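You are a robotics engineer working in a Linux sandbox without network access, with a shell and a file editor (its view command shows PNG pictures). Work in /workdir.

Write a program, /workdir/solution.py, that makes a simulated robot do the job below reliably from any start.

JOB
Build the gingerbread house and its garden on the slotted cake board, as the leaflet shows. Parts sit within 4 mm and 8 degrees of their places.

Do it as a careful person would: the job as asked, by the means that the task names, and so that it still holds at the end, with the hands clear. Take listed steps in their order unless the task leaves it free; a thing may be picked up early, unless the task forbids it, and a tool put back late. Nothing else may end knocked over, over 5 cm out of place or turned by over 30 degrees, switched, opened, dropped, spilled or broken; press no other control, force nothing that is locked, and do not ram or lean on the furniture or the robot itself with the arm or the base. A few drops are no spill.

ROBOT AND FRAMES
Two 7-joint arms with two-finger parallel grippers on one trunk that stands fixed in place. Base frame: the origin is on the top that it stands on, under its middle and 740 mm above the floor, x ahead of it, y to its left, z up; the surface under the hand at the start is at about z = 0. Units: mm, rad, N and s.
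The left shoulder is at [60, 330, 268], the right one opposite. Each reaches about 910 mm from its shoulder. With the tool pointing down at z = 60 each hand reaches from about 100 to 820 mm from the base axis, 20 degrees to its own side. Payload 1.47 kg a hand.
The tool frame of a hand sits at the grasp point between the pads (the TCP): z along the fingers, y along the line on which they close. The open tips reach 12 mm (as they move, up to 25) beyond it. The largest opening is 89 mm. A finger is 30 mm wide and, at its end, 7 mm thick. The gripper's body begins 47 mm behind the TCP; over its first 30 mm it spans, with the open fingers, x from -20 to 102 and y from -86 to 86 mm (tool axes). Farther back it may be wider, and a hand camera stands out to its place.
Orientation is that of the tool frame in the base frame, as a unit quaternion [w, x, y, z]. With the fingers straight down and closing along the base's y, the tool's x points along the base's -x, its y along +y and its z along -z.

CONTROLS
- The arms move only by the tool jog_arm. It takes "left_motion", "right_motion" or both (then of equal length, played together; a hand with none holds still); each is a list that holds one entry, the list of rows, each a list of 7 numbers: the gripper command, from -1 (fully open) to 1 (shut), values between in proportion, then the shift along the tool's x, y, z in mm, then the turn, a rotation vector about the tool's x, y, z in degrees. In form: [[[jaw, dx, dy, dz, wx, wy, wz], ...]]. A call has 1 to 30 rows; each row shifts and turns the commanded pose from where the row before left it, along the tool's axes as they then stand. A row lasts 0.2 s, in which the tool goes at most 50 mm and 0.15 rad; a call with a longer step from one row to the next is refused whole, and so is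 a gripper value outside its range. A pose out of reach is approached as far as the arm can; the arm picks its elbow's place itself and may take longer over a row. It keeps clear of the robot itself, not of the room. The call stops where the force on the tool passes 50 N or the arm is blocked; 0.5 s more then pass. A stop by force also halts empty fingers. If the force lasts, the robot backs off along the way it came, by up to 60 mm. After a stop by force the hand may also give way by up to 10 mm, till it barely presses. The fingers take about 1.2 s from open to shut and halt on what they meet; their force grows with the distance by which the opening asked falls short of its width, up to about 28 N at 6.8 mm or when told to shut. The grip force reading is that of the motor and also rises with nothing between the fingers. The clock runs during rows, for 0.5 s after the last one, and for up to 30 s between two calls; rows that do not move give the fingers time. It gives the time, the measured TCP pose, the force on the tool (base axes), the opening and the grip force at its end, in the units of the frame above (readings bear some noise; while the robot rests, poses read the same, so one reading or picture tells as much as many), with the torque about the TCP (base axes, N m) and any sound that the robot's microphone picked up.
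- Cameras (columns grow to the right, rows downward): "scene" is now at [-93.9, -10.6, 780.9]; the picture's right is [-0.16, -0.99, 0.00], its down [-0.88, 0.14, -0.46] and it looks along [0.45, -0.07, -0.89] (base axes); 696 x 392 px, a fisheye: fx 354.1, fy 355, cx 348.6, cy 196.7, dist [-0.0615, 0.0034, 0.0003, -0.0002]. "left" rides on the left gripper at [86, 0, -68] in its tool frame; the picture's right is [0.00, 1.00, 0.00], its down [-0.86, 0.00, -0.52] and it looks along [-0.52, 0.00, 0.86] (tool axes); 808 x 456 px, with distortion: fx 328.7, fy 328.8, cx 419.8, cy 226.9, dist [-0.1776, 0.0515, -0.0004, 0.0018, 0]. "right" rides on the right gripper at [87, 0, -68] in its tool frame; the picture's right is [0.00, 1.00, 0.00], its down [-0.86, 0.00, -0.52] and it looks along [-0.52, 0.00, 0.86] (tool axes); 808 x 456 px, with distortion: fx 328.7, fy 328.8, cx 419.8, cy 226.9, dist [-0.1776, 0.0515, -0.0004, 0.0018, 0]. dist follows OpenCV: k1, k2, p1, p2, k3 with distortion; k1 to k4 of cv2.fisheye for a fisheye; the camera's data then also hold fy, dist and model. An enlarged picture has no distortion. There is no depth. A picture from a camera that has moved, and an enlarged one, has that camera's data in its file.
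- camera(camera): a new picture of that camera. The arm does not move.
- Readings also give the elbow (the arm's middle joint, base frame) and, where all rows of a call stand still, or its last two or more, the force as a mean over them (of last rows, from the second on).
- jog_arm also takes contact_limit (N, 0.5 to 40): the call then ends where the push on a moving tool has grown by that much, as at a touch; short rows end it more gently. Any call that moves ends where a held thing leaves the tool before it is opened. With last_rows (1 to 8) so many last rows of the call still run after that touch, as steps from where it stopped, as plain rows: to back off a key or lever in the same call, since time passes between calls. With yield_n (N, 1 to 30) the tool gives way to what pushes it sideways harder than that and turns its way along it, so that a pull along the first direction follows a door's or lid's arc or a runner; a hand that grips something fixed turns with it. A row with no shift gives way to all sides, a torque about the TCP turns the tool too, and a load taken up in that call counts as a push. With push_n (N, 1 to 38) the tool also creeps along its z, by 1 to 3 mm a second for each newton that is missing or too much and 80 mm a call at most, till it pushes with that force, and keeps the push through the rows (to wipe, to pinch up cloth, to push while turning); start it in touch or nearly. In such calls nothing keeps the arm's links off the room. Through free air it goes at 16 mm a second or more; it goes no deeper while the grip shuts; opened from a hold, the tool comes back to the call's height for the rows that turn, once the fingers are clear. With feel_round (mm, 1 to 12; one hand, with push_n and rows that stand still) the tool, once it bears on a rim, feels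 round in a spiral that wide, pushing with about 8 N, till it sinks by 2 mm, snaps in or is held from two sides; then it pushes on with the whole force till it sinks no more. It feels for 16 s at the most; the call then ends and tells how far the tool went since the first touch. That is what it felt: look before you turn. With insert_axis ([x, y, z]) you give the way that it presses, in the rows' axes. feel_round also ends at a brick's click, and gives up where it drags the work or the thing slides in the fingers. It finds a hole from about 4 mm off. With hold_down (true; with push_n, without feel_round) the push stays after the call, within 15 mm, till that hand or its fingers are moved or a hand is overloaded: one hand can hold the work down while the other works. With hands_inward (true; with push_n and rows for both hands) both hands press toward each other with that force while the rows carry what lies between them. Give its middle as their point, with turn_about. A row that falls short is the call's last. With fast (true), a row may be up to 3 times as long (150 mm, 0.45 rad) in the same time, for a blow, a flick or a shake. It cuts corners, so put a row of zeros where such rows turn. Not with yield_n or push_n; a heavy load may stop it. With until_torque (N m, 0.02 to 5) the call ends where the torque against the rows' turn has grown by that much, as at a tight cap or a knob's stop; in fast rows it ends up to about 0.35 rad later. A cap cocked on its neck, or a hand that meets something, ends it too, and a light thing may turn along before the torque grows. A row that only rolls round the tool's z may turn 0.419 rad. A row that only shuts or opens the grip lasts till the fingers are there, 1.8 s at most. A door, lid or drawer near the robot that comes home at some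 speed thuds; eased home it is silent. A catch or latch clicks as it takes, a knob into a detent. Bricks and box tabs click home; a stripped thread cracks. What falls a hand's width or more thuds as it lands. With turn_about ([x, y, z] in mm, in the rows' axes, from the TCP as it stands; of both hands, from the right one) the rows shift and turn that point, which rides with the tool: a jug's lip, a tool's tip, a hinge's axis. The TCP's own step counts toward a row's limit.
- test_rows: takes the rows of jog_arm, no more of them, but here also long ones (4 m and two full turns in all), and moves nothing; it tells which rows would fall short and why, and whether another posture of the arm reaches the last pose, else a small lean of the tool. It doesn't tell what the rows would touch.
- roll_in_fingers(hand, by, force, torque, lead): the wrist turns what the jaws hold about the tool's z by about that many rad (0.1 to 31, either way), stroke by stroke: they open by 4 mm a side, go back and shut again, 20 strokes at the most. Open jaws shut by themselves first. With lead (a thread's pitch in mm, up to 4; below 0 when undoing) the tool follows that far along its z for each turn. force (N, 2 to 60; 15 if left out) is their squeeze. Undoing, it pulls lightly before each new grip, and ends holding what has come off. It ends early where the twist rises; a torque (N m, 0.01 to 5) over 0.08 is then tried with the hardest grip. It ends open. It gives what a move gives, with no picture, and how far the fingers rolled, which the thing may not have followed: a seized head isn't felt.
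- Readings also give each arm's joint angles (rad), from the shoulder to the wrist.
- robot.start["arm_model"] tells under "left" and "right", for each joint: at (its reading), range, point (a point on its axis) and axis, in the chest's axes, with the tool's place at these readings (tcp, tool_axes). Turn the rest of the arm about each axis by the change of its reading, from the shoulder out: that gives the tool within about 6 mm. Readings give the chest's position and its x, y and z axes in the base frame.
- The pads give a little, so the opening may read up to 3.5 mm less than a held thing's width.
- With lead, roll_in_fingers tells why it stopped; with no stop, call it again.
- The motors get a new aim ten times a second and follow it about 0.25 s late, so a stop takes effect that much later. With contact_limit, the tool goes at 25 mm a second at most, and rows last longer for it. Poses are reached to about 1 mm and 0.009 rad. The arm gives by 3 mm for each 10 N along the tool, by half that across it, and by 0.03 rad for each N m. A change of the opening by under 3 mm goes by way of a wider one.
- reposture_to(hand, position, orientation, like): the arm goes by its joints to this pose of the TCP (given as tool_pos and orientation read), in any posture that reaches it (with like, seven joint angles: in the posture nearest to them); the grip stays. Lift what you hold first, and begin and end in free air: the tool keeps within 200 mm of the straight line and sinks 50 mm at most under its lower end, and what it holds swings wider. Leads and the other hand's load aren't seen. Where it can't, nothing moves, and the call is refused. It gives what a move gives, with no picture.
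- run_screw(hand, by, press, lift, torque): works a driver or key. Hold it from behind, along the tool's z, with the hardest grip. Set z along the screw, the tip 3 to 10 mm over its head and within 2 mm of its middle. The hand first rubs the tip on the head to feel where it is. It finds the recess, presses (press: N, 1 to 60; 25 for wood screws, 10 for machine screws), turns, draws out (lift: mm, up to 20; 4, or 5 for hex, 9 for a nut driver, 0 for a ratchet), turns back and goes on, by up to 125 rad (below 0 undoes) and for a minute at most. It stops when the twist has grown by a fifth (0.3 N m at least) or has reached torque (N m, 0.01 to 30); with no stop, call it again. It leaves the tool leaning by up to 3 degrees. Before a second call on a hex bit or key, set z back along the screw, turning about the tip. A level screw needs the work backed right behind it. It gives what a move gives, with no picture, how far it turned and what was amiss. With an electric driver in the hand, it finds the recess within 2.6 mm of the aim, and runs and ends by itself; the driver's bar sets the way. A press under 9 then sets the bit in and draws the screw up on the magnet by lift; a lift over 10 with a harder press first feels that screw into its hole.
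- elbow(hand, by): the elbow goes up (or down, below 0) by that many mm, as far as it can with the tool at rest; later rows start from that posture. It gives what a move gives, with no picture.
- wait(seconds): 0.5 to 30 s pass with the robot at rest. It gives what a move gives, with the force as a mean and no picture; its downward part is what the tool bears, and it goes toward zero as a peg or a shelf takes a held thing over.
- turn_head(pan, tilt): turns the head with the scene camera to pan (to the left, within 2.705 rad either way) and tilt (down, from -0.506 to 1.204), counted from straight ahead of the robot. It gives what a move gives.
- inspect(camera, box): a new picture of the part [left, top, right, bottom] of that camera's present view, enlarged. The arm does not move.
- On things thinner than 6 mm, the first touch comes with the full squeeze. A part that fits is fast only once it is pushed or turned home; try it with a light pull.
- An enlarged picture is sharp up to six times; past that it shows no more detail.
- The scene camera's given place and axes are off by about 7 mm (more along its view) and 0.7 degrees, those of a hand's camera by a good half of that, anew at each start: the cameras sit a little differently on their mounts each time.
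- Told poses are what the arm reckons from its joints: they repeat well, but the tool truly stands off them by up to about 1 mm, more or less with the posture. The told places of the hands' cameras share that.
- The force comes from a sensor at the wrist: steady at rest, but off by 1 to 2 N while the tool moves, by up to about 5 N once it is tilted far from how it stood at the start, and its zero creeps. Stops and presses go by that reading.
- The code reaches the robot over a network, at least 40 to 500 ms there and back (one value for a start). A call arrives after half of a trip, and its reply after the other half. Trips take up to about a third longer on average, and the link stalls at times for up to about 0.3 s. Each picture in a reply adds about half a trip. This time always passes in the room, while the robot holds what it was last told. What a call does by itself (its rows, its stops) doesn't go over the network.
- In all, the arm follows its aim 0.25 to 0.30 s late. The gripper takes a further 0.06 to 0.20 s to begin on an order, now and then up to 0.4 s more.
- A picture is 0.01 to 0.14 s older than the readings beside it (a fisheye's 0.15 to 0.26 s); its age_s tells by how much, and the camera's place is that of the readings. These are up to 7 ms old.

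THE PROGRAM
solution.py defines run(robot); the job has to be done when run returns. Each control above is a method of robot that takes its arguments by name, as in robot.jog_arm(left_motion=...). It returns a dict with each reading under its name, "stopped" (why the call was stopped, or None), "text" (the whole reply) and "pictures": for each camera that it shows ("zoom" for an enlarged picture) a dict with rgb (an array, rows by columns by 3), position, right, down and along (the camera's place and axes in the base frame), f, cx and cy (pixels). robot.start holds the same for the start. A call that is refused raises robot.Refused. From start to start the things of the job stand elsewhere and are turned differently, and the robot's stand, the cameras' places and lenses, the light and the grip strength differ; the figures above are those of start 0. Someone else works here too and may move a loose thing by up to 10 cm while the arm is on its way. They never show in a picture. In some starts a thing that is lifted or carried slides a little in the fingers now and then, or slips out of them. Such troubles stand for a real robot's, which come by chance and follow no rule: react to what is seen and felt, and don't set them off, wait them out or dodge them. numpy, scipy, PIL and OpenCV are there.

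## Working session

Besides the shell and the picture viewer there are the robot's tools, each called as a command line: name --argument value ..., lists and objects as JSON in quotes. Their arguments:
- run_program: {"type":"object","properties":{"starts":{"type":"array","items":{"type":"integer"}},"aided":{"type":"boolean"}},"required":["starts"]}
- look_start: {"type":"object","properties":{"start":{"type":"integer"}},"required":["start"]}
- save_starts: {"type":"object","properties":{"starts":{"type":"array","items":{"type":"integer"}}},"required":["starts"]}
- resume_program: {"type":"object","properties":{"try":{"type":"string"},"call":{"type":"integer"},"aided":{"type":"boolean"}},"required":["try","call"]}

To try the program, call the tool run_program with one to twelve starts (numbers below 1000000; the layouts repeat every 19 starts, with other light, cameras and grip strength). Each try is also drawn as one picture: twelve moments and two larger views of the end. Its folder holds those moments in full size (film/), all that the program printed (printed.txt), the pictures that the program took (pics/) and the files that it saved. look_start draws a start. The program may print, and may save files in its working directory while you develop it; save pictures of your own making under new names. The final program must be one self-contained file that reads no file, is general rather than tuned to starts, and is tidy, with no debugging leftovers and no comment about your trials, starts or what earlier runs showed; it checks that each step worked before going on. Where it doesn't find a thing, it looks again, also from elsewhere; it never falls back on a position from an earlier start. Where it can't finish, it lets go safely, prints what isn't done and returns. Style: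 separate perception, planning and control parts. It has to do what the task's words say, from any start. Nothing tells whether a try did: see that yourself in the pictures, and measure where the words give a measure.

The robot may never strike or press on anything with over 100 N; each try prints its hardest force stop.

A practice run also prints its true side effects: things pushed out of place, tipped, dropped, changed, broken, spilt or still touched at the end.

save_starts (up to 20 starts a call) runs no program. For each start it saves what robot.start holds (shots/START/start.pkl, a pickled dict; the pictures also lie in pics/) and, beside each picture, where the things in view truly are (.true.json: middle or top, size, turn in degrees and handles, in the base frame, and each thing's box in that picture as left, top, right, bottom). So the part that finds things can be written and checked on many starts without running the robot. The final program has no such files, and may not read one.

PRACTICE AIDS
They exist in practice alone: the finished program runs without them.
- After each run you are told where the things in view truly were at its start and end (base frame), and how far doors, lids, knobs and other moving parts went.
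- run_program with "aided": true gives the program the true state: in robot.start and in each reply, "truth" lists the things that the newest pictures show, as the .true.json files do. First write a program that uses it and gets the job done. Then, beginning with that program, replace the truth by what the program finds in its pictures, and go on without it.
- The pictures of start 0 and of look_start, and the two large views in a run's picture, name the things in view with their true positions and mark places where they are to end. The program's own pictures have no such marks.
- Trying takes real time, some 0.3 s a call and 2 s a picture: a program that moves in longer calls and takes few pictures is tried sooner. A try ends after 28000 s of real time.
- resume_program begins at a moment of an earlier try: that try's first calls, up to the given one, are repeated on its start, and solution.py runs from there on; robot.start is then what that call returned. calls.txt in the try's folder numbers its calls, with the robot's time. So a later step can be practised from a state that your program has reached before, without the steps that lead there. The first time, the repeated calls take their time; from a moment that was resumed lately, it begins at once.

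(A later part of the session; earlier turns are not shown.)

run_program --starts '[1,2,3,4,6,7,9,10]' --aided true

```text
start 1: the program ran to its end; ended at 60 s after 32 calls; force stops 0; side effects: house back is still touched; picture: runs/019_start1/film.png
truly, at the start (base frame, mm): slotted cake board middle [535.0, -40.0, 12.0], turned 90.0 degrees; gingerbread door gable middle [472.0, -338.0, 56.0], turned 94.0 degrees; gingerbread window gable middle [427.0, -340.0, 56.0], turned 94.0 degrees; gingerbread side wall middle [521.0, -391.0, 34.0], turned 94.0 degrees; gingerbread roof panel middle [621.0, -384.0, 15.0], turned 94.0 degrees; gingerbread tree foot middle [476.0, 199.0, 35.0], turned 93.0 degrees; gingerbread tree top middle [431.0, 197.0, 43.0], turned 93.0 degrees; gingerbread fence middle [521.0, 198.0, 23.0], turned 93.0 degrees; gingerbread side wall middle [514.0, -279.0, 34.0], turned 94.0 degrees; gingerbread roof panel middle [615.0, -273.0, 15.0], turned 94.0 degrees; gingerbread tree foot middle [470.0, 299.0, 35.0], turned 93.0 degrees; gingerbread tree top middle [425.0, 296.0, 43.0], turned 93.0 degrees; gingerbread fence middle [515.0, 306.0, 23.0], turned 93.0 degrees; gingerbread door middle [566.0, 205.0, 28.0], turned 93.0 degrees; gingerbread heart middle [560.0, 305.0, 27.0], turned 93.0 degrees; peppermint stick middle [611.0, 258.0, 17.0], turned 3.0 degrees
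truly, at the end (base frame, mm): slotted cake board middle [535.0, -40.0, 12.0], turned 90.0 degrees; gingerbread door gable middle [472.0, -338.0, 56.0], turned 94.0 degrees; gingerbread window gable middle [428.0, -340.0, 57.0], turned 94.0 degrees; gingerbread side wall middle [521.0, -391.0, 34.0], turned 94.0 degrees; gingerbread roof panel middle [622.0, -384.0, 15.0], turned 94.0 degrees; gingerbread tree foot middle [476.0, 199.0, 35.0], turned 93.0 degrees; gingerbread tree top middle [431.0, 197.0, 43.0], turned 93.0 degrees; gingerbread fence middle [521.0, 198.0, 23.0], turned 93.0 degrees; gingerbread side wall middle [514.0, -279.0, 34.0], turned 94.0 degrees; gingerbread roof panel middle [615.0, -273.0, 15.0], turned 94.0 degrees; gingerbread tree foot middle [470.0, 299.0, 35.0], turned 93.0 degrees; gingerbread tree top middle [425.0, 296.0, 43.0], turned 93.0 degrees; gingerbread fence middle [515.0, 306.0, 23.0], turned 93.0 degrees; gingerbread door middle [566.0, 205.0, 28.0], turned 93.0 degrees; gingerbread heart middle [560.0, 305.0, 27.0], turned 93.0 degrees; peppermint stick middle [611.0, 258.0, 17.0], turned 3.0 degrees
TROUBLE window gable it did not come along

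start 2: the program ran to its end; ended at 525 s after 392 calls; force stops 0; side effects: house green is still touched; picture: runs/019_start2/film.png
truly, at the start (base frame, mm): slotted cake board middle [519.0, 1.0, 12.0], turned 86.0 degrees; gingerbread door gable middle [435.0, -285.0, 56.0], turned 90.0 degrees; gingerbread window gable middle [390.0, -285.0, 56.0], turned 90.0 degrees; gingerbread side wall middle [480.0, -341.0, 34.0], turned 90.0 degrees; gingerbread roof panel middle [581.0, -341.0, 15.0], turned 90.0 degrees; gingerbread tree foot middle [435.0, 255.0, 35.0], turned 90.0 degrees; gingerbread tree top middle [390.0, 255.0, 43.0], turned 90.0 degrees; gingerbread fence middle [480.0, 251.0, 23.0], turned 90.0 degrees; gingerbread side wall middle [480.0, -229.0, 34.0], turned 90.0 degrees; gingerbread roof panel middle [581.0, -229.0, 15.0], turned 90.0 degrees; gingerbread tree foot middle [435.0, 355.0, 35.0], turned 90.0 degrees; gingerbread tree top middle [390.0, 355.0, 43.0], turned 90.0 degrees; gingerbread fence middle [480.0, 359.0, 23.0], turned 90.0 degrees; gingerbread door middle [525.0, 255.0, 28.0], turned 90.0 degrees; gingerbread heart middle [525.0, 355.0, 27.0], turned 90.0 degrees; peppermint stick middle [573.0, 305.0, 17.0], turned 0.0 degrees
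truly, at the end (base frame, mm): slotted cake board middle [519.0, 1.0, 12.0], turned 86.0 degrees; gingerbread door gable middle [516.0, 2.0, 64.0], turned 86.0 degrees; gingerbread window gable middle [423.0, 8.0, 64.0], turned 86.0 degrees; gingerbread side wall middle [473.0, 56.0, 42.0], turned 176.0 degrees; gingerbread roof panel middle [466.0, -35.0, 101.0], turned 86.0 degrees; gingerbread tree foot middle [497.0, -106.0, 43.0], turned 86.0 degrees; gingerbread tree top middle [497.0, -106.0, 63.0], turned 177.0 degrees; gingerbread fence middle [609.0, -99.0, 31.0], turned 86.0 degrees; gingerbread roof panel middle [473.0, 44.0, 101.0], turned 86.0 degrees; gingerbread tree foot middle [547.0, 107.0, 43.0], turned 86.0 degrees; gingerbread tree top middle [547.0, 107.0, 63.0], turned -5.0 degrees; gingerbread fence middle [622.0, 89.0, 31.0], turned -94.0 degrees; gingerbread door middle [548.0, 24.0, 36.0], turned -159.0 degrees; gingerbread heart middle [558.0, -72.0, 35.0], turned -94.0 degrees; peppermint stick middle [471.0, 5.0, 126.0], turned 86.0 degrees; red gumdrop middle [581.0, -29.0, 22.0], turned 135.0 degrees
TROUBLE green gumdrop it does not go into its seat

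start 3: the program ran to its end; ended at 579 s after 367 calls; force stops 0; side effects: house fence is still touched; picture: runs/019_start3/film.png
truly, at the start (base frame, mm): slotted cake board middle [549.0, -7.0, 12.0], turned 91.0 degrees; gingerbread door gable middle [485.0, -285.0, 56.0], turned 90.0 degrees; gingerbread window gable middle [440.0, -285.0, 56.0], turned 90.0 degrees; gingerbread side wall middle [530.0, -341.0, 34.0], turned 90.0 degrees; gingerbread roof panel middle [631.0, -341.0, 15.0], turned 90.0 degrees; gingerbread tree foot middle [485.0, 255.0, 35.0], turned 90.0 degrees; gingerbread tree top middle [440.0, 255.0, 43.0], turned 90.0 degrees; gingerbread fence middle [530.0, 251.0, 23.0], turned 90.0 degrees; gingerbread side wall middle [530.0, -229.0, 34.0], turned 90.0 degrees; gingerbread roof panel middle [631.0, -229.0, 15.0], turned 90.0 degrees; gingerbread tree foot middle [485.0, 355.0, 35.0], turned 90.0 degrees; gingerbread tree top middle [440.0, 355.0, 43.0], turned 90.0 degrees; gingerbread fence middle [530.0, 359.0, 23.0], turned 90.0 degrees; gingerbread door middle [575.0, 255.0, 28.0], turned 90.0 degrees; gingerbread heart middle [575.0, 355.0, 27.0], turned 90.0 degrees; peppermint stick middle [623.0, 305.0, 17.0], turned 0.0 degrees
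truly, at the end (base frame, mm): slotted cake board middle [549.0, -7.0, 12.0], turned 91.0 degrees; gingerbread door gable middle [546.0, -7.0, 64.0], turned 91.0 degrees; gingerbread window gable middle [452.0, -8.0, 64.0], turned 91.0 degrees; gingerbread roof panel middle [504.0, -47.0, 101.0], turned 91.0 degrees; gingerbread tree foot middle [536.0, -114.0, 43.0], turned 91.0 degrees; gingerbread tree top middle [535.0, -114.0, 63.0], turned -178.0 degrees; gingerbread fence middle [646.0, -99.0, 31.0], turned 91.0 degrees; gingerbread side wall middle [500.0, -59.0, 42.0], turned 1.0 degrees; gingerbread roof panel middle [499.0, 33.0, 101.0], turned 91.0 degrees; gingerbread tree foot middle [568.0, 102.0, 43.0], turned 91.0 degrees; gingerbread tree top middle [567.0, 102.0, 63.0], turned 2.0 degrees; gingerbread fence middle [643.0, 89.0, 57.0], turned -89.0 degrees; gingerbread door middle [575.0, 19.0, 36.0], turned -154.0 degrees; gingerbread heart middle [593.0, -76.0, 35.0], turned -89.0 degrees; peppermint stick middle [499.0, -7.0, 126.0], turned -89.0 degrees; green gumdrop middle [726.0, 77.0, 10.0], turned 137.0 degrees
NOT IN PLACE roof panel
TROUBLE fence it does not go into its seat

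start 4: the program ran to its end; ended at 582 s after 430 calls; force stops 0; side effects: none; picture: runs/019_start4/film.png
truly, at the start (base frame, mm): slotted cake board middle [493.0, -4.0, 12.0], turned 89.0 degrees; gingerbread door gable middle [435.0, -285.0, 56.0], turned 90.0 degrees; gingerbread window gable middle [390.0, -285.0, 56.0], turned 90.0 degrees; gingerbread side wall middle [480.0, -341.0, 34.0], turned 90.0 degrees; gingerbread roof panel middle [581.0, -341.0, 15.0], turned 90.0 degrees; gingerbread tree foot middle [420.0, 238.0, 35.0], turned 93.0 degrees; gingerbread tree top middle [375.0, 236.0, 43.0], turned 93.0 degrees; gingerbread fence middle [465.0, 237.0, 23.0], turned 93.0 degrees; gingerbread side wall middle [480.0, -229.0, 34.0], turned 90.0 degrees; gingerbread roof panel middle [581.0, -229.0, 15.0], turned 90.0 degrees; gingerbread tree foot middle [414.0, 338.0, 35.0], turned 93.0 degrees; gingerbread tree top middle [369.0, 336.0, 43.0], turned 93.0 degrees; gingerbread fence middle [459.0, 345.0, 23.0], turned 93.0 degrees; gingerbread door middle [510.0, 243.0, 28.0], turned 93.0 degrees; gingerbread heart middle [504.0, 343.0, 27.0], turned 93.0 degrees; peppermint stick middle [555.0, 296.0, 17.0], turned 3.0 degrees
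truly, at the end (base frame, mm): slotted cake board middle [493.0, -4.0, 12.0], turned 89.0 degrees; gingerbread door gable middle [490.0, -4.0, 64.0], turned 89.0 degrees; gingerbread window gable middle [397.0, -2.0, 64.0], turned 89.0 degrees; gingerbread roof panel middle [442.0, -42.0, 101.0], turned 89.0 degrees; gingerbread tree foot middle [476.0, -112.0, 43.0], turned 89.0 degrees; gingerbread tree top middle [476.0, -112.0, 63.0], turned 179.0 degrees; gingerbread fence middle [588.0, -99.0, 31.0], turned 89.0 degrees; gingerbread side wall middle [443.0, -54.0, 42.0], turned -1.0 degrees; gingerbread roof panel middle [444.0, 37.0, 101.0], turned 89.0 degrees; gingerbread tree foot middle [516.0, 103.0, 43.0], turned -91.0 degrees; gingerbread tree top middle [516.0, 103.0, 63.0], turned 178.0 degrees; gingerbread fence middle [591.0, 88.0, 31.0], turned 89.0 degrees; gingerbread door middle [520.0, 20.0, 36.0], turned -156.0 degrees; gingerbread heart middle [535.0, -75.0, 35.0], turned 89.0 degrees; peppermint stick middle [444.0, -3.0, 126.0], turned 89.0 degrees; red gumdrop middle [556.0, -31.0, 22.0], turned 163.0 degrees
NOT IN PLACE green gumdrop
NOT IN PLACE purple gumdrop

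start 6: the program ran to its end; ended at 730 s after 447 calls; force stops 0; side effects: none; picture: runs/019_start6/film.png
truly, at the start (base frame, mm): slotted cake board middle [499.0, 12.0, 12.0], turned 86.0 degrees; gingerbread door gable middle [423.0, -280.0, 56.0], turned 88.0 degrees; gingerbread window gable middle [378.0, -278.0, 56.0], turned 88.0 degrees; gingerbread side wall middle [466.0, -337.0, 34.0], turned 88.0 degrees; gingerbread roof panel middle [567.0, -340.0, 15.0], turned 88.0 degrees; gingerbread tree foot middle [435.0, 255.0, 35.0], turned 90.0 degrees; gingerbread tree top middle [390.0, 255.0, 43.0], turned 90.0 degrees; gingerbread fence middle [480.0, 251.0, 23.0], turned 90.0 degrees; gingerbread side wall middle [469.0, -225.0, 34.0], turned 88.0 degrees; gingerbread roof panel middle [570.0, -228.0, 15.0], turned 88.0 degrees; gingerbread tree foot middle [435.0, 355.0, 35.0], turned 90.0 degrees; gingerbread tree top middle [390.0, 355.0, 43.0], turned 90.0 degrees; gingerbread fence middle [480.0, 359.0, 23.0], turned 90.0 degrees; gingerbread door middle [525.0, 255.0, 28.0], turned 90.0 degrees; gingerbread heart middle [525.0, 355.0, 27.0], turned 90.0 degrees; peppermint stick middle [573.0, 305.0, 17.0], turned 1.0 degrees
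truly, at the end (base frame, mm): slotted cake board middle [499.0, 12.0, 12.0], turned 86.0 degrees; gingerbread door gable middle [495.0, 12.0, 64.0], turned 86.0 degrees; gingerbread window gable middle [402.0, 18.0, 64.0], turned 86.0 degrees; gingerbread side wall middle [452.0, 66.0, 42.0], turned -4.0 degrees; gingerbread roof panel middle [568.0, -339.0, 15.0], turned 89.0 degrees; gingerbread tree foot middle [477.0, -95.0, 43.0], turned 86.0 degrees; gingerbread tree top middle [476.0, -95.0, 63.0], turned 177.0 degrees; gingerbread fence middle [588.0, -88.0, 31.0], turned 86.0 degrees; gingerbread side wall middle [446.0, -36.0, 42.0], turned -3.0 degrees; gingerbread roof panel middle [549.0, -248.0, 15.0], turned 86.0 degrees; gingerbread tree foot middle [526.0, 118.0, 43.0], turned 86.0 degrees; gingerbread tree top middle [526.0, 118.0, 63.0], turned -4.0 degrees; gingerbread fence middle [601.0, 99.0, 31.0], turned -93.0 degrees; gingerbread door middle [526.0, 35.0, 36.0], turned -159.0 degrees; gingerbread heart middle [537.0, -61.0, 35.0], turned -94.0 degrees; peppermint stick middle [448.0, 15.0, 123.0], turned -94.0 degrees
TROUBLE roof panel the fingers closed on nothing
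TROUBLE roof panel it is not where it was

start 7: the program ran to its end; ended at 548 s after 413 calls; force stops 0; side effects: house roof is still touched; house yellow is still touched; picture: runs/019_start7/film.png
truly, at the start (base frame, mm): slotted cake board middle [560.0, -36.0, 12.0], turned 86.0 degrees; gingerbread door gable middle [493.0, -339.0, 56.0], turned 91.0 degrees; gingerbread window gable middle [448.0, -340.0, 56.0], turned 91.0 degrees; gingerbread side wall middle [539.0, -394.0, 34.0], turned 91.0 degrees; gingerbread roof panel middle [640.0, -391.0, 15.0], turned 91.0 degrees; gingerbread tree foot middle [483.0, 210.0, 35.0], turned 88.0 degrees; gingerbread tree top middle [438.0, 211.0, 43.0], turned 88.0 degrees; gingerbread fence middle [528.0, 204.0, 23.0], turned 88.0 degrees; gingerbread side wall middle [536.0, -282.0, 34.0], turned 91.0 degrees; gingerbread roof panel middle [637.0, -279.0, 15.0], turned 91.0 degrees; gingerbread tree foot middle [487.0, 310.0, 35.0], turned 88.0 degrees; gingerbread tree top middle [442.0, 311.0, 43.0], turned 88.0 degrees; gingerbread fence middle [532.0, 312.0, 23.0], turned 88.0 degrees; gingerbread door middle [573.0, 206.0, 28.0], turned 88.0 degrees; gingerbread heart middle [577.0, 306.0, 27.0], turned 88.0 degrees; peppermint stick middle [623.0, 254.0, 17.0], turned -2.0 degrees
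truly, at the end (base frame, mm): slotted cake board middle [560.0, -36.0, 12.0], turned 86.0 degrees; gingerbread door gable middle [554.0, -34.0, 64.0], turned -94.0 degrees; gingerbread window gable middle [463.0, -28.0, 65.0], turned -94.0 degrees; gingerbread roof panel middle [522.0, -93.0, 118.0], turned 96.0 degrees; gingerbread tree foot middle [538.0, -142.0, 43.0], turned 86.0 degrees; gingerbread tree top middle [537.0, -142.0, 63.0], turned 176.0 degrees; gingerbread fence middle [649.0, -136.0, 31.0], turned 86.0 degrees; gingerbread side wall middle [505.0, -83.0, 43.0], turned -4.0 degrees; gingerbread roof panel middle [511.0, 9.0, 100.0], turned 87.0 degrees; gingerbread tree foot middle [588.0, 71.0, 43.0], turned -94.0 degrees; gingerbread tree top middle [588.0, 71.0, 63.0], turned 176.0 degrees; gingerbread fence middle [663.0, 51.0, 31.0], turned -94.0 degrees; gingerbread door middle [588.0, -12.0, 36.0], turned -159.0 degrees; gingerbread heart middle [598.0, -108.0, 35.0], turned 86.0 degrees; peppermint stick middle [506.0, -33.0, 125.0], turned -71.0 degrees; red gumdrop middle [621.0, -66.0, 22.0], turned 173.0 degrees
TROUBLE yellow gumdrop it does not go into its seat

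start 9: the program ran to its end; ended at 700 s after 433 calls; force stops 0; side effects: house roof is still touched; house purple is still touched; picture: runs/019_start9/film.png
truly, at the start (base frame, mm): slotted cake board middle [497.0, -34.0, 12.0], turned 86.0 degrees; gingerbread door gable middle [435.0, -335.0, 56.0], turned 90.0 degrees; gingerbread window gable middle [390.0, -335.0, 56.0], turned 90.0 degrees; gingerbread side wall middle [480.0, -391.0, 34.0], turned 90.0 degrees; gingerbread roof panel middle [581.0, -391.0, 15.0], turned 90.0 degrees; gingerbread tree foot middle [435.0, 205.0, 35.0], turned 90.0 degrees; gingerbread tree top middle [390.0, 205.0, 43.0], turned 90.0 degrees; gingerbread fence middle [480.0, 201.0, 23.0], turned 90.0 degrees; gingerbread side wall middle [480.0, -279.0, 34.0], turned 90.0 degrees; gingerbread roof panel middle [581.0, -279.0, 15.0], turned 90.0 degrees; gingerbread tree foot middle [435.0, 305.0, 35.0], turned 90.0 degrees; gingerbread tree top middle [390.0, 305.0, 43.0], turned 90.0 degrees; gingerbread fence middle [480.0, 309.0, 23.0], turned 90.0 degrees; gingerbread door middle [525.0, 205.0, 28.0], turned 90.0 degrees; gingerbread heart middle [525.0, 305.0, 27.0], turned 90.0 degrees; peppermint stick middle [573.0, 255.0, 17.0], turned 180.0 degrees
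truly, at the end (base frame, mm): slotted cake board middle [497.0, -34.0, 12.0], turned 86.0 degrees; gingerbread door gable middle [491.0, -35.0, 63.0], turned -94.0 degrees; gingerbread window gable middle [399.0, -27.0, 65.0], turned -94.0 degrees; gingerbread roof panel middle [453.0, -88.0, 116.0], turned 87.0 degrees; gingerbread tree foot middle [474.0, -140.0, 43.0], turned 86.0 degrees; gingerbread tree top middle [475.0, -140.0, 63.0], turned 176.0 degrees; gingerbread fence middle [586.0, -134.0, 31.0], turned 86.0 degrees; gingerbread side wall middle [442.0, -82.0, 43.0], turned -4.0 degrees; gingerbread roof panel middle [444.0, 9.0, 100.0], turned 86.0 degrees; gingerbread tree foot middle [525.0, 73.0, 43.0], turned -94.0 degrees; gingerbread tree top middle [525.0, 73.0, 63.0], turned 175.0 degrees; gingerbread fence middle [599.0, 54.0, 31.0], turned 86.0 degrees; gingerbread door middle [525.0, -11.0, 36.0], turned -159.0 degrees; gingerbread heart middle [534.0, -107.0, 35.0], turned 87.0 degrees; peppermint stick middle [438.0, -32.0, 123.0], turned -93.0 degrees; red gumdrop middle [558.0, -64.0, 22.0], turned 62.0 degrees
NOT IN PLACE red gumdrop
NOT IN PLACE yellow gumdrop
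TROUBLE purple gumdrop it does not go into its seat

start 10: the program ran to its end; ended at 647 s after 384 calls; force stops 0; side effects: house red is still touched; picture: runs/019_start10/film.png
truly, at the start (base frame, mm): slotted cake board middle [580.0, -25.0, 12.0], turned 91.0 degrees; gingerbread door gable middle [481.0, -304.0, 56.0], turned 90.0 degrees; gingerbread window gable middle [436.0, -304.0, 56.0], turned 90.0 degrees; gingerbread side wall middle [526.0, -360.0, 34.0], turned 90.0 degrees; gingerbread roof panel middle [627.0, -359.0, 15.0], turned 90.0 degrees; gingerbread tree foot middle [485.0, 205.0, 35.0], turned 90.0 degrees; gingerbread tree top middle [440.0, 205.0, 43.0], turned 90.0 degrees; gingerbread fence middle [530.0, 201.0, 23.0], turned 90.0 degrees; gingerbread side wall middle [526.0, -248.0, 34.0], turned 90.0 degrees; gingerbread roof panel middle [627.0, -247.0, 15.0], turned 90.0 degrees; gingerbread tree foot middle [485.0, 305.0, 35.0], turned 90.0 degrees; gingerbread tree top middle [440.0, 305.0, 43.0], turned 90.0 degrees; gingerbread fence middle [530.0, 309.0, 23.0], turned 90.0 degrees; gingerbread door middle [575.0, 205.0, 28.0], turned 90.0 degrees; gingerbread heart middle [575.0, 305.0, 27.0], turned 90.0 degrees; peppermint stick middle [623.0, 255.0, 17.0], turned 0.0 degrees
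truly, at the end (base frame, mm): slotted cake board middle [580.0, -25.0, 12.0], turned 91.0 degrees; gingerbread door gable middle [576.0, -25.0, 64.0], turned 91.0 degrees; gingerbread window gable middle [483.0, -27.0, 64.0], turned 91.0 degrees; gingerbread roof panel middle [532.0, -66.0, 101.0], turned 91.0 degrees; gingerbread tree foot middle [567.0, -133.0, 43.0], turned 92.0 degrees; gingerbread tree top middle [567.0, -132.0, 63.0], turned -178.0 degrees; gingerbread fence middle [678.0, -117.0, 31.0], turned 92.0 degrees; gingerbread side wall middle [531.0, -77.0, 42.0], turned 1.0 degrees; gingerbread roof panel middle [530.0, 14.0, 101.0], turned 91.0 degrees; gingerbread tree foot middle [597.0, 83.0, 43.0], turned -89.0 degrees; gingerbread tree top middle [598.0, 83.0, 63.0], turned -178.0 degrees; gingerbread fence middle [674.0, 71.0, 31.0], turned 91.0 degrees; gingerbread door middle [605.0, 1.0, 36.0], turned -154.0 degrees; gingerbread heart middle [624.0, -93.0, 35.0], turned 91.0 degrees; peppermint stick middle [530.0, -26.0, 126.0], turned -89.0 degrees; red gumdrop middle [643.0, -49.0, 35.0], turned -46.0 degrees
TROUBLE red gumdrop it does not go into its seat
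```

```bash
cd /workdir; sec(){ awk -v pat="$2" '/^=====/{on=($0~pat)} on' runs/$1/log.txt | grep -v "^travel.*None$\|^fits\|^elbow" | cut -c1-${3:-170}; }; echo ---1; sec 019_start1 window; echo ---3; sec 019_start3 fence | tail -16; echo ---6; sec 019_start6 roof; echo ---7;  sec 019_start7 "roof|pepper"; grep -h "^elbow" runs/019_start7/log.txt | head -3
```

```text
---1
===== window gable 34.80
plan right grip [-0.   0.  92.2  0.  -0.   0. ] open 25 cost 1.79
pre#1 [-0.   -0.15 -0.05 -0.08  0.03  0.  ] agree [(0.86, 181)] truth-est [-1.8  0.6 -0.5] yaw 0.3 tilt 0
down None [ 0.53 -0.06  0.45] [ 0.2 -0.2  0. ]
grip 5.80 6.00 21.80 [-0.3 -0.2  0.1]
TROUBLE window gable it did not come along
cpu 6.27 calls 33 shots 15
---3
lower None [0.12 0.46 0.05] [0.2 0.1 0.2] w 6.70
held#60 [-0.26 -0.42 -0.63 -0.11  0.78  0.02] agree [(1.0, 40), (0.94, 53), (0.89, 27)] truth-est [-0.2  0.2  0.6] yaw 0.0 tilt 1
placed#61 [ 0.15 -0.61 -0.09 -0.92  0.04  0.42] agree [(0.98, 140), (0.98, 102), (0.8, 101)] truth-est [-0.4  0.2  0.7] yaw -0.2 tilt 0
===== fence 529.70
plan left grip [-0.   0.  41.2  0.  -0.   0. ] open 25 cost 3.05
pre#62 [ 0.15 -0.49 -0.08  0.03  0.    0.04] agree [(0.94, 126)] truth-est [-0.  -0.   0.4] yaw 0.0 tilt 0
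down None [-0.43  0.4  -1.73] [0.  0.1 0.2]
grip 6.10 6.70 3.80 [-0.2  0.   0.6]
held#63 [ 0.05 -0.76 -0.29 -0.03  0.61 -0.09] agree [(1.0, 54), (1.0, 113), (0.91, 32)] truth-est [-0.4  0.4 -0.2] yaw 0.1 tilt 0
lower STOPPED [ 0.85 -0.1   6.41] [-0.5  0.2  0.2] w 6.70
held#64 [-0.1   0.65 -0.18  0.31  0.12 -0.24] agree [(0.98, 54), (1.0, 113), (0.92, 50)] truth-est [-0.1  0.2  0.3] yaw 0.7 tilt 0
lower STOPPED [-0.39 -0.26  6.17] [-0.8 -0.1  0.2] w 6.70
held#65 [ 0.27 -1.21  0.09 -0.02  0.28  0.27] agree [(0.98, 53), (1.0, 107), (0.88, 34)] truth-est [-0.4  0.2  0.1] yaw 0.1 tilt 0
lower STOPPED [0.88 0.02 7.23] [ 0.  -0.4  0.1] w 6.70
TROUBLE fence it does not go into its seat
cpu 51.04 calls 368 shots 167
---6
===== roof panel 245.70
plan right grip [ 3.02  3.02 35.98 -3.93  9.48 44.88] open 38 cost 3.84
pre#26 [-0.19  0.26 -0.43 -0.92  0.06  0.24] agree [(1.0, 218)] truth-est [-0.5  1.4  0.6] yaw 0.2 tilt 0
down None [0.12 0.62 0.1 ] [0.3 0.2 0. ]
grip 17.20 17.60 0.00 [0.3 0.  0. ]
grip 17.10 17.60 0.00 [0.3 0.2 0.1]
grip 17.00 16.40 0.10 [0.2 0.1 0.2]
grip 16.90 16.40 0.10 [0.3 0.1 0.1]
grip 16.80 16.40 0.10 [0.2 0.2 0.1]
grip 16.70 16.40 0.10 [0.2 0.1 0.1]
grip 16.60 16.40 0.10 [0.2 0.2 0.1]
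grip 16.50 16.40 0.10 [ 0.2 -0.1  0.2]
TROUBLE roof panel the fingers closed on nothing
===== roof panel 298.70
plan right grip [-0.   0.  34.1  0.  -0.   0. ] open 38 cost 1.03
pre#28 [ 0.7  -0.16  0.02 -0.04 -0.01 -1.24] agree [(0.06, 207)] truth-est [-21.8 -19.8   0.6] yaw -1.6 tilt 0
TROUBLE roof panel it is not where it was
---7
===== roof panel 212.20
plan right grip [ 4.27  0.   35.98  0.   10.    0.  ] open 38 cost 3.52
pre#25 [ 1.1   0.31 -0.68 -0.02  0.2  -0.05] agree [(0.98, 185)] truth-est [1.2 1.2 0.9] yaw -0.4 tilt 0
down None [ 0.24  0.36 -0.39] [ 0.3 -0.3  0.4]
grip 17.20 19.20 5.50 [ 0.4 -0.2  0.4]
held#26 [-0.53 -0.13 -1.01 -0.15 -0.25 -0.09] agree [(0.85, 135)] truth-est [0.7 0.3 0.6] yaw 0.4 tilt 40
lower None [ 0.15  0.15 -0.29] [ 0.1 -0.4 -0.6] w 19.20
held#27 [-0.46  0.15  2.14  0.13  2.47  0.35] agree [(0.78, 172)] truth-est [ 0.  -3.1  0.2] yaw -1.3 tilt 40
placed#28 [-0.15 -0.57  2.08 -2.86  1.05 -0.19] agree [(0.84, 143)] truth-est [ 1.2 -0.7 -0.6] yaw -0.3 tilt 40
===== roof panel 236.50
plan right grip [-0.   0.  34.1  0.  -0.   0. ] open 38 cost 0.96
pre#29 [ 1.79 -0.   -0.92  0.1   0.39 -0.13] agree [(0.95, 201)] truth-est [2.  0.9 1.1] yaw -0.4 tilt 0
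down None [ 0.17 -0.65  0.42] [ 0.3 -0.3  0.2]
grip 17.20 19.20 5.60 [ 0.3 -0.3  0.3]
held#30 [ 0.73  0.52 -1.31  0.18 -1.3  -0.86] agree [(0.71, 90)] truth-est [ 2.6 -1.6  2.4] yaw -0.2 tilt 40
lower None [ 0.69  0.87 -0.39] [ 0.3 -0.1 -0.5] w 19.20
held#31 [-1.31 -0.87  2.2  -0.38  0.48  0.92] agree [(0.81, 57)] truth-est [ 1.1 -1.9 -0. ] yaw 0.9 tilt 40
placed#32 [-2.47 -0.13  0.74 -0.1   1.04 -0.47] agree [(0.88, 156)] truth-est [0.8 0.3 0.4] yaw 1.2 tilt 40
===== peppermint stick 256.10
plan left grip [-0.    0.   21.45  0.   -0.    0.  ] open 30 cost 19.33
pre#33 [ 0.74  0.49 -0.08 -0.01  0.15 -0.01] agree [(0.95, 144)] truth-est [ 0.6 -0.2  0.1] yaw 0.2 tilt 90
down None [-0.2   0.42 -0.07] [ 0.   0.1 -0.2]
grip 10.00 11.60 5.00 [ 0.3 -0.1  0.1]
held#34 [-0.42 -0.01 -0.33  0.01 -0.21  0.27] agree [(0.74, 78), (0.91, 56), (0.65, 110)] truth-est [ 0.4  0.3 -0.3] yaw 16.0 tilt 90
lower None [ 1.33 -0.26  0.41] [-0.1  0.1  1.2] w 11.60
held#35 [-0.45  0.04 -0.11  0.03  0.12 -0.22] agree [(0.86, 81), (0.98, 56), (0.59, 105)] truth-est [-0.  -0.2 -0.3] yaw -17.8 tilt 90
placed#36 [-0.94 -0.32 -0.16 -0.47  0.04 -0.12] agree [(0.92, 142), (0.97, 144), (0.89, 84)] truth-est [ 0.2 -0.1 -0.3] yaw 0.3 tilt 90
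elbow ([0.372, 0.204, -0.518, 2.14, 0.141, 0.831, 1.307], [167.1, -316.9, 545.9]) [0.37, 0.204, -0.518, 2.14, 0.141, 0.831, 1.307] [165.9, -317.1, 546.0] (np.float64(0.10000000000001717), np.float64(3.9775497987823005e-17)) None
elbow ([0.651, 0.374, -0.412, 1.944, 0.079, 0.874, -1.395], [193.0, 255.0, 523.2]) [0.651, 0.374, -0.412, 1.944, 0.079, 0.874, -1.395] [193.0, 255.0, 523.2] (np.float64(0.10000000000001452), np.float64(8.082446048513802e-16)) None
elbow ([0.614, 0.572, -0.555, 1.791, 0.375, 0.888, -1.716], [236.1, 240.0, 489.9]) [0.508, 0.538, -0.428, 1.801, 0.281, 0.866, -1.653] [238.1, 256.1, 495.2] (np.float64(1.122497216032231), np.float64(0.16203843292862025)) None
```

```bash
cd /workdir && wc -l src/*.py && cat src/e_plan.py
```

```text
  143 src/a_geometry.py
  122 src/b_kit.py
  274 src/c_edges.py
  274 src/d_find.py
  223 src/e_plan.py
   80 src/f_control.py
  218 src/g_build.py
   99 src/z_dev.py
 1433 total


# ============================================================================
# Planning: the order of work, grips and routes
# ============================================================================

POINTING_DOWN = pose(turn=(0, 180, 0))
HAND_CAMERA, HAND_SIGHT = np.array([86.5, 0, -68]), np.array([-0.5165, 0, 0.8563])
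SHOULDER = np.array([60.0, 330.0, 268.0])
UPPER_ARM, FOREARM = 297.7, 351.2

# A step: the kind of part, its seat on the board, the heights over the seat at which it
# starts to meet something, and the hand that is meant to do it.
Step = namedtuple("Step", "kind seat entry side")
# How a kind is held: the height of the fingertips on it, its width there, by how much less the fingers are set.
Hold = namedtuple("Hold", "height width squeeze")
# A way to do a step: grip is the tool's pose on the part, which is turned by pick_turn where it waits.
Plan = namedtuple("Plan", "side grip opening pick_turn seat cost")


def roof_seat(sign):
    slope = np.radians(PITCH)
    return HOUSE @ pose((0, sign * (NOTCH[0] - 41 * np.cos(slope)), NOTCH[1] + 41 * np.sin(slope)), (-sign * PITCH, 0, 0))


TREES = [SLOTS["right tree"][0], SLOTS["left tree"][0]]
STEPS = [Step("window gable", HOUSE @ flat(-46.5, 0, 0, 90), 10.3, "right"),
         Step("door gable", HOUSE @ flat(46.5, 0, 0, 90), 10.3, "right"),
         *[Step("side wall", HOUSE @ flat(0, y), 10.3, "right") for y in (-51.5, 51.5)],
         *[Step(kind, SLOTS[kind][0], 9, "left") for kind in ("heart", "door")],
         *[Step("roof panel", roof_seat(sign), 4, "right") for sign in (1, -1)],
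         Step("peppermint stick", HOUSE @ flat(0, 0, 114.5), 3, "left"),
         *[Step("tree foot", seat, 9, "left") for seat in TREES],
         *[Step("tree top", seat @ flat(0, 0, 12, 90), 50, "left") for seat in TREES],
         *[Step("fence", SLOTS[name][0], 9, "left") for name in ("right fence", "left fence")],
         *[Step(kind, RINGS[paint], 5.3, "left") for kind, paint in GUMDROPS.items()]]

# Fingers that are set under 6 mm may squeeze with their full force, which the small parts do not bear.
HOLDS = {"window gable": Hold(68, 7, 1.2), "door gable": Hold(68, 7, 1.2), "side wall": Hold(32, 7, 1.1),
         "heart": Hold(23, 7, 0.9), "door": Hold(28, 7, 0.8), "tree foot": Hold(34, 7, 0.9),
         "tree top": Hold(53, 7, 0.9), "fence": Hold(17, 7, 0.9), "roof panel": Hold(9.5, 20, 2.8),
         "peppermint stick": Hold(-3, 12, 2.0), **{kind: Hold(5, 17.5, 2.7) for kind in GUMDROPS}}
RELEASE_GAP = 9.0
HOVER, DROP = 18.0, 0.5


def tool_pose(xyz, yaw, pitch=0.0):
    """Tool pose with the fingers down; at yaw 180 the hand's camera is on the side away from the robot."""
    return flat(*xyz, yaw) @ POINTING_DOWN @ pose(turn=(0, pitch, 0))


def viewpoint(target, distance, yaw, elevation):
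    """Tool pose whose camera looks down at a target."""
    T = tool_pose((0, 0, 0), yaw, elevation - 58.9)
    return moved(T, np.asarray(target) - apply(T, HAND_CAMERA + distance * HAND_SIGHT))


def easy_yaw(T, side):
    """The yaw at which the wrist is in the middle of its range: the camera faces away from the shoulder."""
    return np.degrees(np.arctan2(T[1, 3] - SIGNS[side] * SHOULDER[1], T[0, 3] - SHOULDER[0])) + 180 * SIGNS[side]


def lean_and_yaw(T, side):
    """A tool pose's lean (rotation vector) and its yaw within the wrist's range."""
    axis = np.cross([0, 0, -1], T[:3, 2])
    lean = unit(axis) * np.degrees(np.arctan2(np.linalg.norm(axis), -T[2, 2]))
    middle = easy_yaw(T, side)
    return lean, middle + wrap(yaw_of(pose(turn=-lean) @ T @ POINTING_DOWN) - middle)


def tool_path(start, goal, side, step=45.0, swing=8.0):
    """Poses along a straight line, in steps of at most so many mm and degrees."""
    a, b = (np.hstack([T[:3, 3], *lean_and_yaw(T, side)]) for T in (start, goal))
    count = int(np.ceil(max(np.linalg.norm((b - a)[:3]) / step, np.linalg.norm((b - a)[3:]) / swing, 1)))
    return [pose(at[:3], at[3:6]) @ flat(yaw=at[6]) @ POINTING_DOWN for at in np.linspace(a, b, count + 1)[1:]]


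def wrist_of(T, side):
    """The way from the shoulder to the wrist for a tool pose."""
    way = apply(T, (0, 0, -247)) - SHOULDER * (1, SIGNS[side], 1)
    return way - 76 * unit(way - (way @ T[:3, 2]) * T[:3, 2])


def stretch(T, side):
    return np.linalg.norm(wrist_of(T, side))


def leaflet_room(T, side, leaflet):
    """The gap between the arm, with its elbow up, and the leaflet's upper edge."""
    wrist = wrist_of(T, side)
    reach, ahead = np.linalg.norm(wrist), unit(wrist)
    up = unit((0, 0, 1) - ahead[2] * ahead)
    bend = np.arccos(np.clip((UPPER_ARM ** 2 + reach ** 2 - FOREARM ** 2) / (2 * UPPER_ARM * reach), -1, 1))
    arm_end, elbow = (UPPER_ARM * (np.cos(angle) * ahead + np.sin(angle) * up) for angle in (bend + 0.178, bend))
    line = np.vstack([np.linspace(0, arm_end, 10), np.linspace(elbow, wrist, 10)]) + SHOULDER * (1, SIGNS[side], 1)
    local = apply(inverse(leaflet.pose), line)
    return np.linalg.norm(local - np.clip(local, (-35, -212, 0), (-35, 212, leaflet.high[2])), axis=1).min() - 58


def hand_boxes(opening):
    """The hand's half on the side of the tool's +y, as the low and high corners of boxes."""
    tip, pad = fingertip_reach(opening), opening / 2
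    return np.array([[(-14, pad, -47), (14, pad + 7, tip)], [(-15, pad, -47), (15, pad + 12, tip - 13)],
                     [(-15, 0, -47), (15, pad + 22, -22)], [(-15, 0, -47), (15, pad + 34, -32)],
                     [(-22, 0, -77), (30, max(pad + 42, 58), -42)], [(-35, 0, -200), (45, 58, -70)],
                     [(0, 0, -115), (110, 26, -45)]])


def clearance(T, opening, obstacles):
    """The least distance from the hand to some points."""
    local = apply(inverse(T), obstacles)
    local[:, 1] = np.abs(local[:, 1])
    low, high = hand_boxes(opening).transpose(1, 0, 2)[:, :, None]
    return np.sqrt((np.maximum(np.maximum(low - local, local - high), 0) ** 2).sum(2).min(initial=1e4))


def obstacles_near(scene, place, but):
    """Points that the hand could meet at a place. The board's low rims may come 3 mm nearer than the rest."""
    points = np.vstack([body.points() - (0, 0, 3 * (body is scene.board)) for body in scene.bodies(but)])
    reach = np.clip(50 + 2 * (points[:, 2] - place[2]), 50, 200)
    return points[np.linalg.norm(points[:, :2] - place[:2], axis=1) < reach]


def turns_of(kind):
    """The turns about its own z that leave a part the same."""
    return [flat(yaw=yaw) for yaw in range(0, 360, 15 if kind in GUMDROPS else 180)]


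def grips_of(kind):
    """Tool poses on a part, each with a cost."""
    hold = HOLDS[kind]
    leans, shifts, spins, rise = range(-30, 31, 5), (0, -4, 4), (0,), 0
    if kind == "fence":
        shifts, rise = (0, -7, 7), 10
    elif kind in GUMDROPS:
        leans, shifts, rise = range(-20, 21, 5), (0, -3, 3), 9
    elif kind == "roof panel":
        leans, shifts, spins, rise = range(-20, 21, 5), (0,), (0, 45, -45), 13
    elif kind == "peppermint stick":
        leans, shifts = (0,), (0, -12, 12, -24, 24)
    for lean, shift, spin in itertools.product(leans, shifts, spins):
        tips = tool_pose((shift, 0, hold.height + rise * abs(np.sin(np.radians(lean)))), spin, lean)
        yield tips @ flat(z=-fingertip_reach(hold.width)), abs(lean) / 5 + abs(shift) / 2 + abs(spin) / 45


def posture_cost(T, side):
    """How awkward a tool pose is for an arm; infinite where it is out of range."""
    reach, twist = stretch(raised(T, 50), side), abs(lean_and_yaw(T, side)[1] - easy_yaw(T, side))
    if reach > UPPER_ARM + FOREARM - 10 or twist > 140:
        return np.inf
    return max(reach - 595, 0) ** 2 / 150 + max(180 - reach, 0) / 10 + (twist / 100) ** 2


def best_turn(scene, at, kind, grip, side, opening, obstacles, limit):
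    """The best of a part's turns for a hand that comes straight down on it, with its cost."""
    best = np.inf, None
    options = [(posture_cost(at @ turn @ grip, side), turn) for turn in turns_of(kind)]
    for cost, turn in sorted(options, key=lambda option: option[0]):
        if cost >= min(best[0], limit):
            break
        T = at @ turn @ grip
        room = min(clearance(raised(T, 1.5), HOLDS[kind].width, obstacles),
                   *(clearance(raised(T, z), opening, obstacles) for z in (0, 12, 30)))
        cost += 8 / (room + 0.1) + max(6 - room, 0) + max(25 - leaflet_room(T, side, scene.leaflet), 0) ** 2 / 15
        best = min(best, (cost, turn), key=lambda option: option[0])
    return best


def plan_step(scene, part, step, seat):
    """The cheapest way to take a part to its seat, or None."""
    kind, width = step.kind, HOLDS[step.kind].width
    at_pick, at_seat = (obstacles_near(scene, T[:3, 3], part) for T in (part.pose, seat))
    options = [(cost + extra + 25 * (side != step.side), side, grip, width + gap) for grip, cost in grips_of(kind)
               for side in SIGNS for gap, extra in ((18, 0), (10, 2))]
    best = Plan(None, None, None, None, None, np.inf)
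    for cost, side, grip, opening in sorted(options, key=lambda option: option[0]):
        seat_cost, seat_turn = best_turn(scene, seat, kind, grip, side, width + RELEASE_GAP, at_seat, best.cost - cost)
        if cost + seat_cost < best.cost:
            pick_cost, turn = best_turn(scene, part.pose, kind, grip, side, opening, at_pick,
                                        best.cost - cost - seat_cost)
            if cost + seat_cost + pick_cost < best.cost:
                best = Plan(side, grip, opening, turn, seat @ seat_turn, cost + seat_cost + pick_cost)
    return best if best.side else None


def way_in(step, seat):
    """A part's poses from its hover down to its seat, closer together where it meets something."""
    def down(T, high, low, entries):
        heights = [high]
        while heights[-1] > low:
            gap = min(abs(heights[-1] - entry) for entry in entries)
            heights.append(max(heights[-1] - np.clip(gap / 2 - 0.5, 1, 5), low))
        return [raised(T, z) for z in heights]

    if step.kind == "side wall":  # askew, it passes between the gables with room to spare
        return (down(seat @ flat(yaw=22), 68 + HOVER, 18, (0,)) + [seat @ flat(z=18, yaw=yaw) for yaw in range(18, 0, -3)]
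                + down(seat, 18, DROP, (step.entry,)))
    if step.kind in GUMDROPS:  # the fingers stay over the ring
        return down(seat, step.entry + HOVER / 2, 1.8, (step.entry,))
    return down(seat, step.entry + HOVER, DROP, (step.entry, 25) if step.kind == "tree top" else (step.entry,))


def route(scene, start, goal, side, opening, load=None):
    """Waypoints up, over and down that keep the hand and its load clear of the things below."""
    corners = np.array([corner for box in hand_boxes(opening)
                        for corner in itertools.product(*np.linspace(*box, 3).T[:2], box[1:, 2])])
    outline = np.vstack([corners, corners * (1, -1, 1)])
    if load is not None:
        outline = np.vstack([outline, apply(inverse(start), load.points()[::5])])
    things = np.vstack([body.points()[::3] for body in scene.bodies(load)])
    things_by_place = cKDTree(things[:, :2])
    path, levels = [start] + tool_path(start, goal, side, 15, 7), []
    for T in path:
        swept = apply(T, outline)
        pairs = cKDTree(swept[:, :2]).sparse_distance_matrix(things_by_place, 22, output_type="ndarray")
        overlap = (things[pairs["j"], 2] - swept[pairs["i"], 2]).max(initial=-swept[:, 2].min())
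        levels.append(T[2, 3] + max(overlap + 20, 0))
    # The way is a string pulled taut over these levels.
    waypoints, k = [raised(start, levels[0] - start[2, 3])], 0
    while k < len(path) - 1:
        k = max(range(k + 1, len(path)), key=lambda j: (levels[j] - levels[k] + 1e-6 * (j - k) ** 2) / (j - k))
        waypoints.append(raised(path[k], levels[k] - path[k][2, 3]))
    return waypoints + [goal]
```

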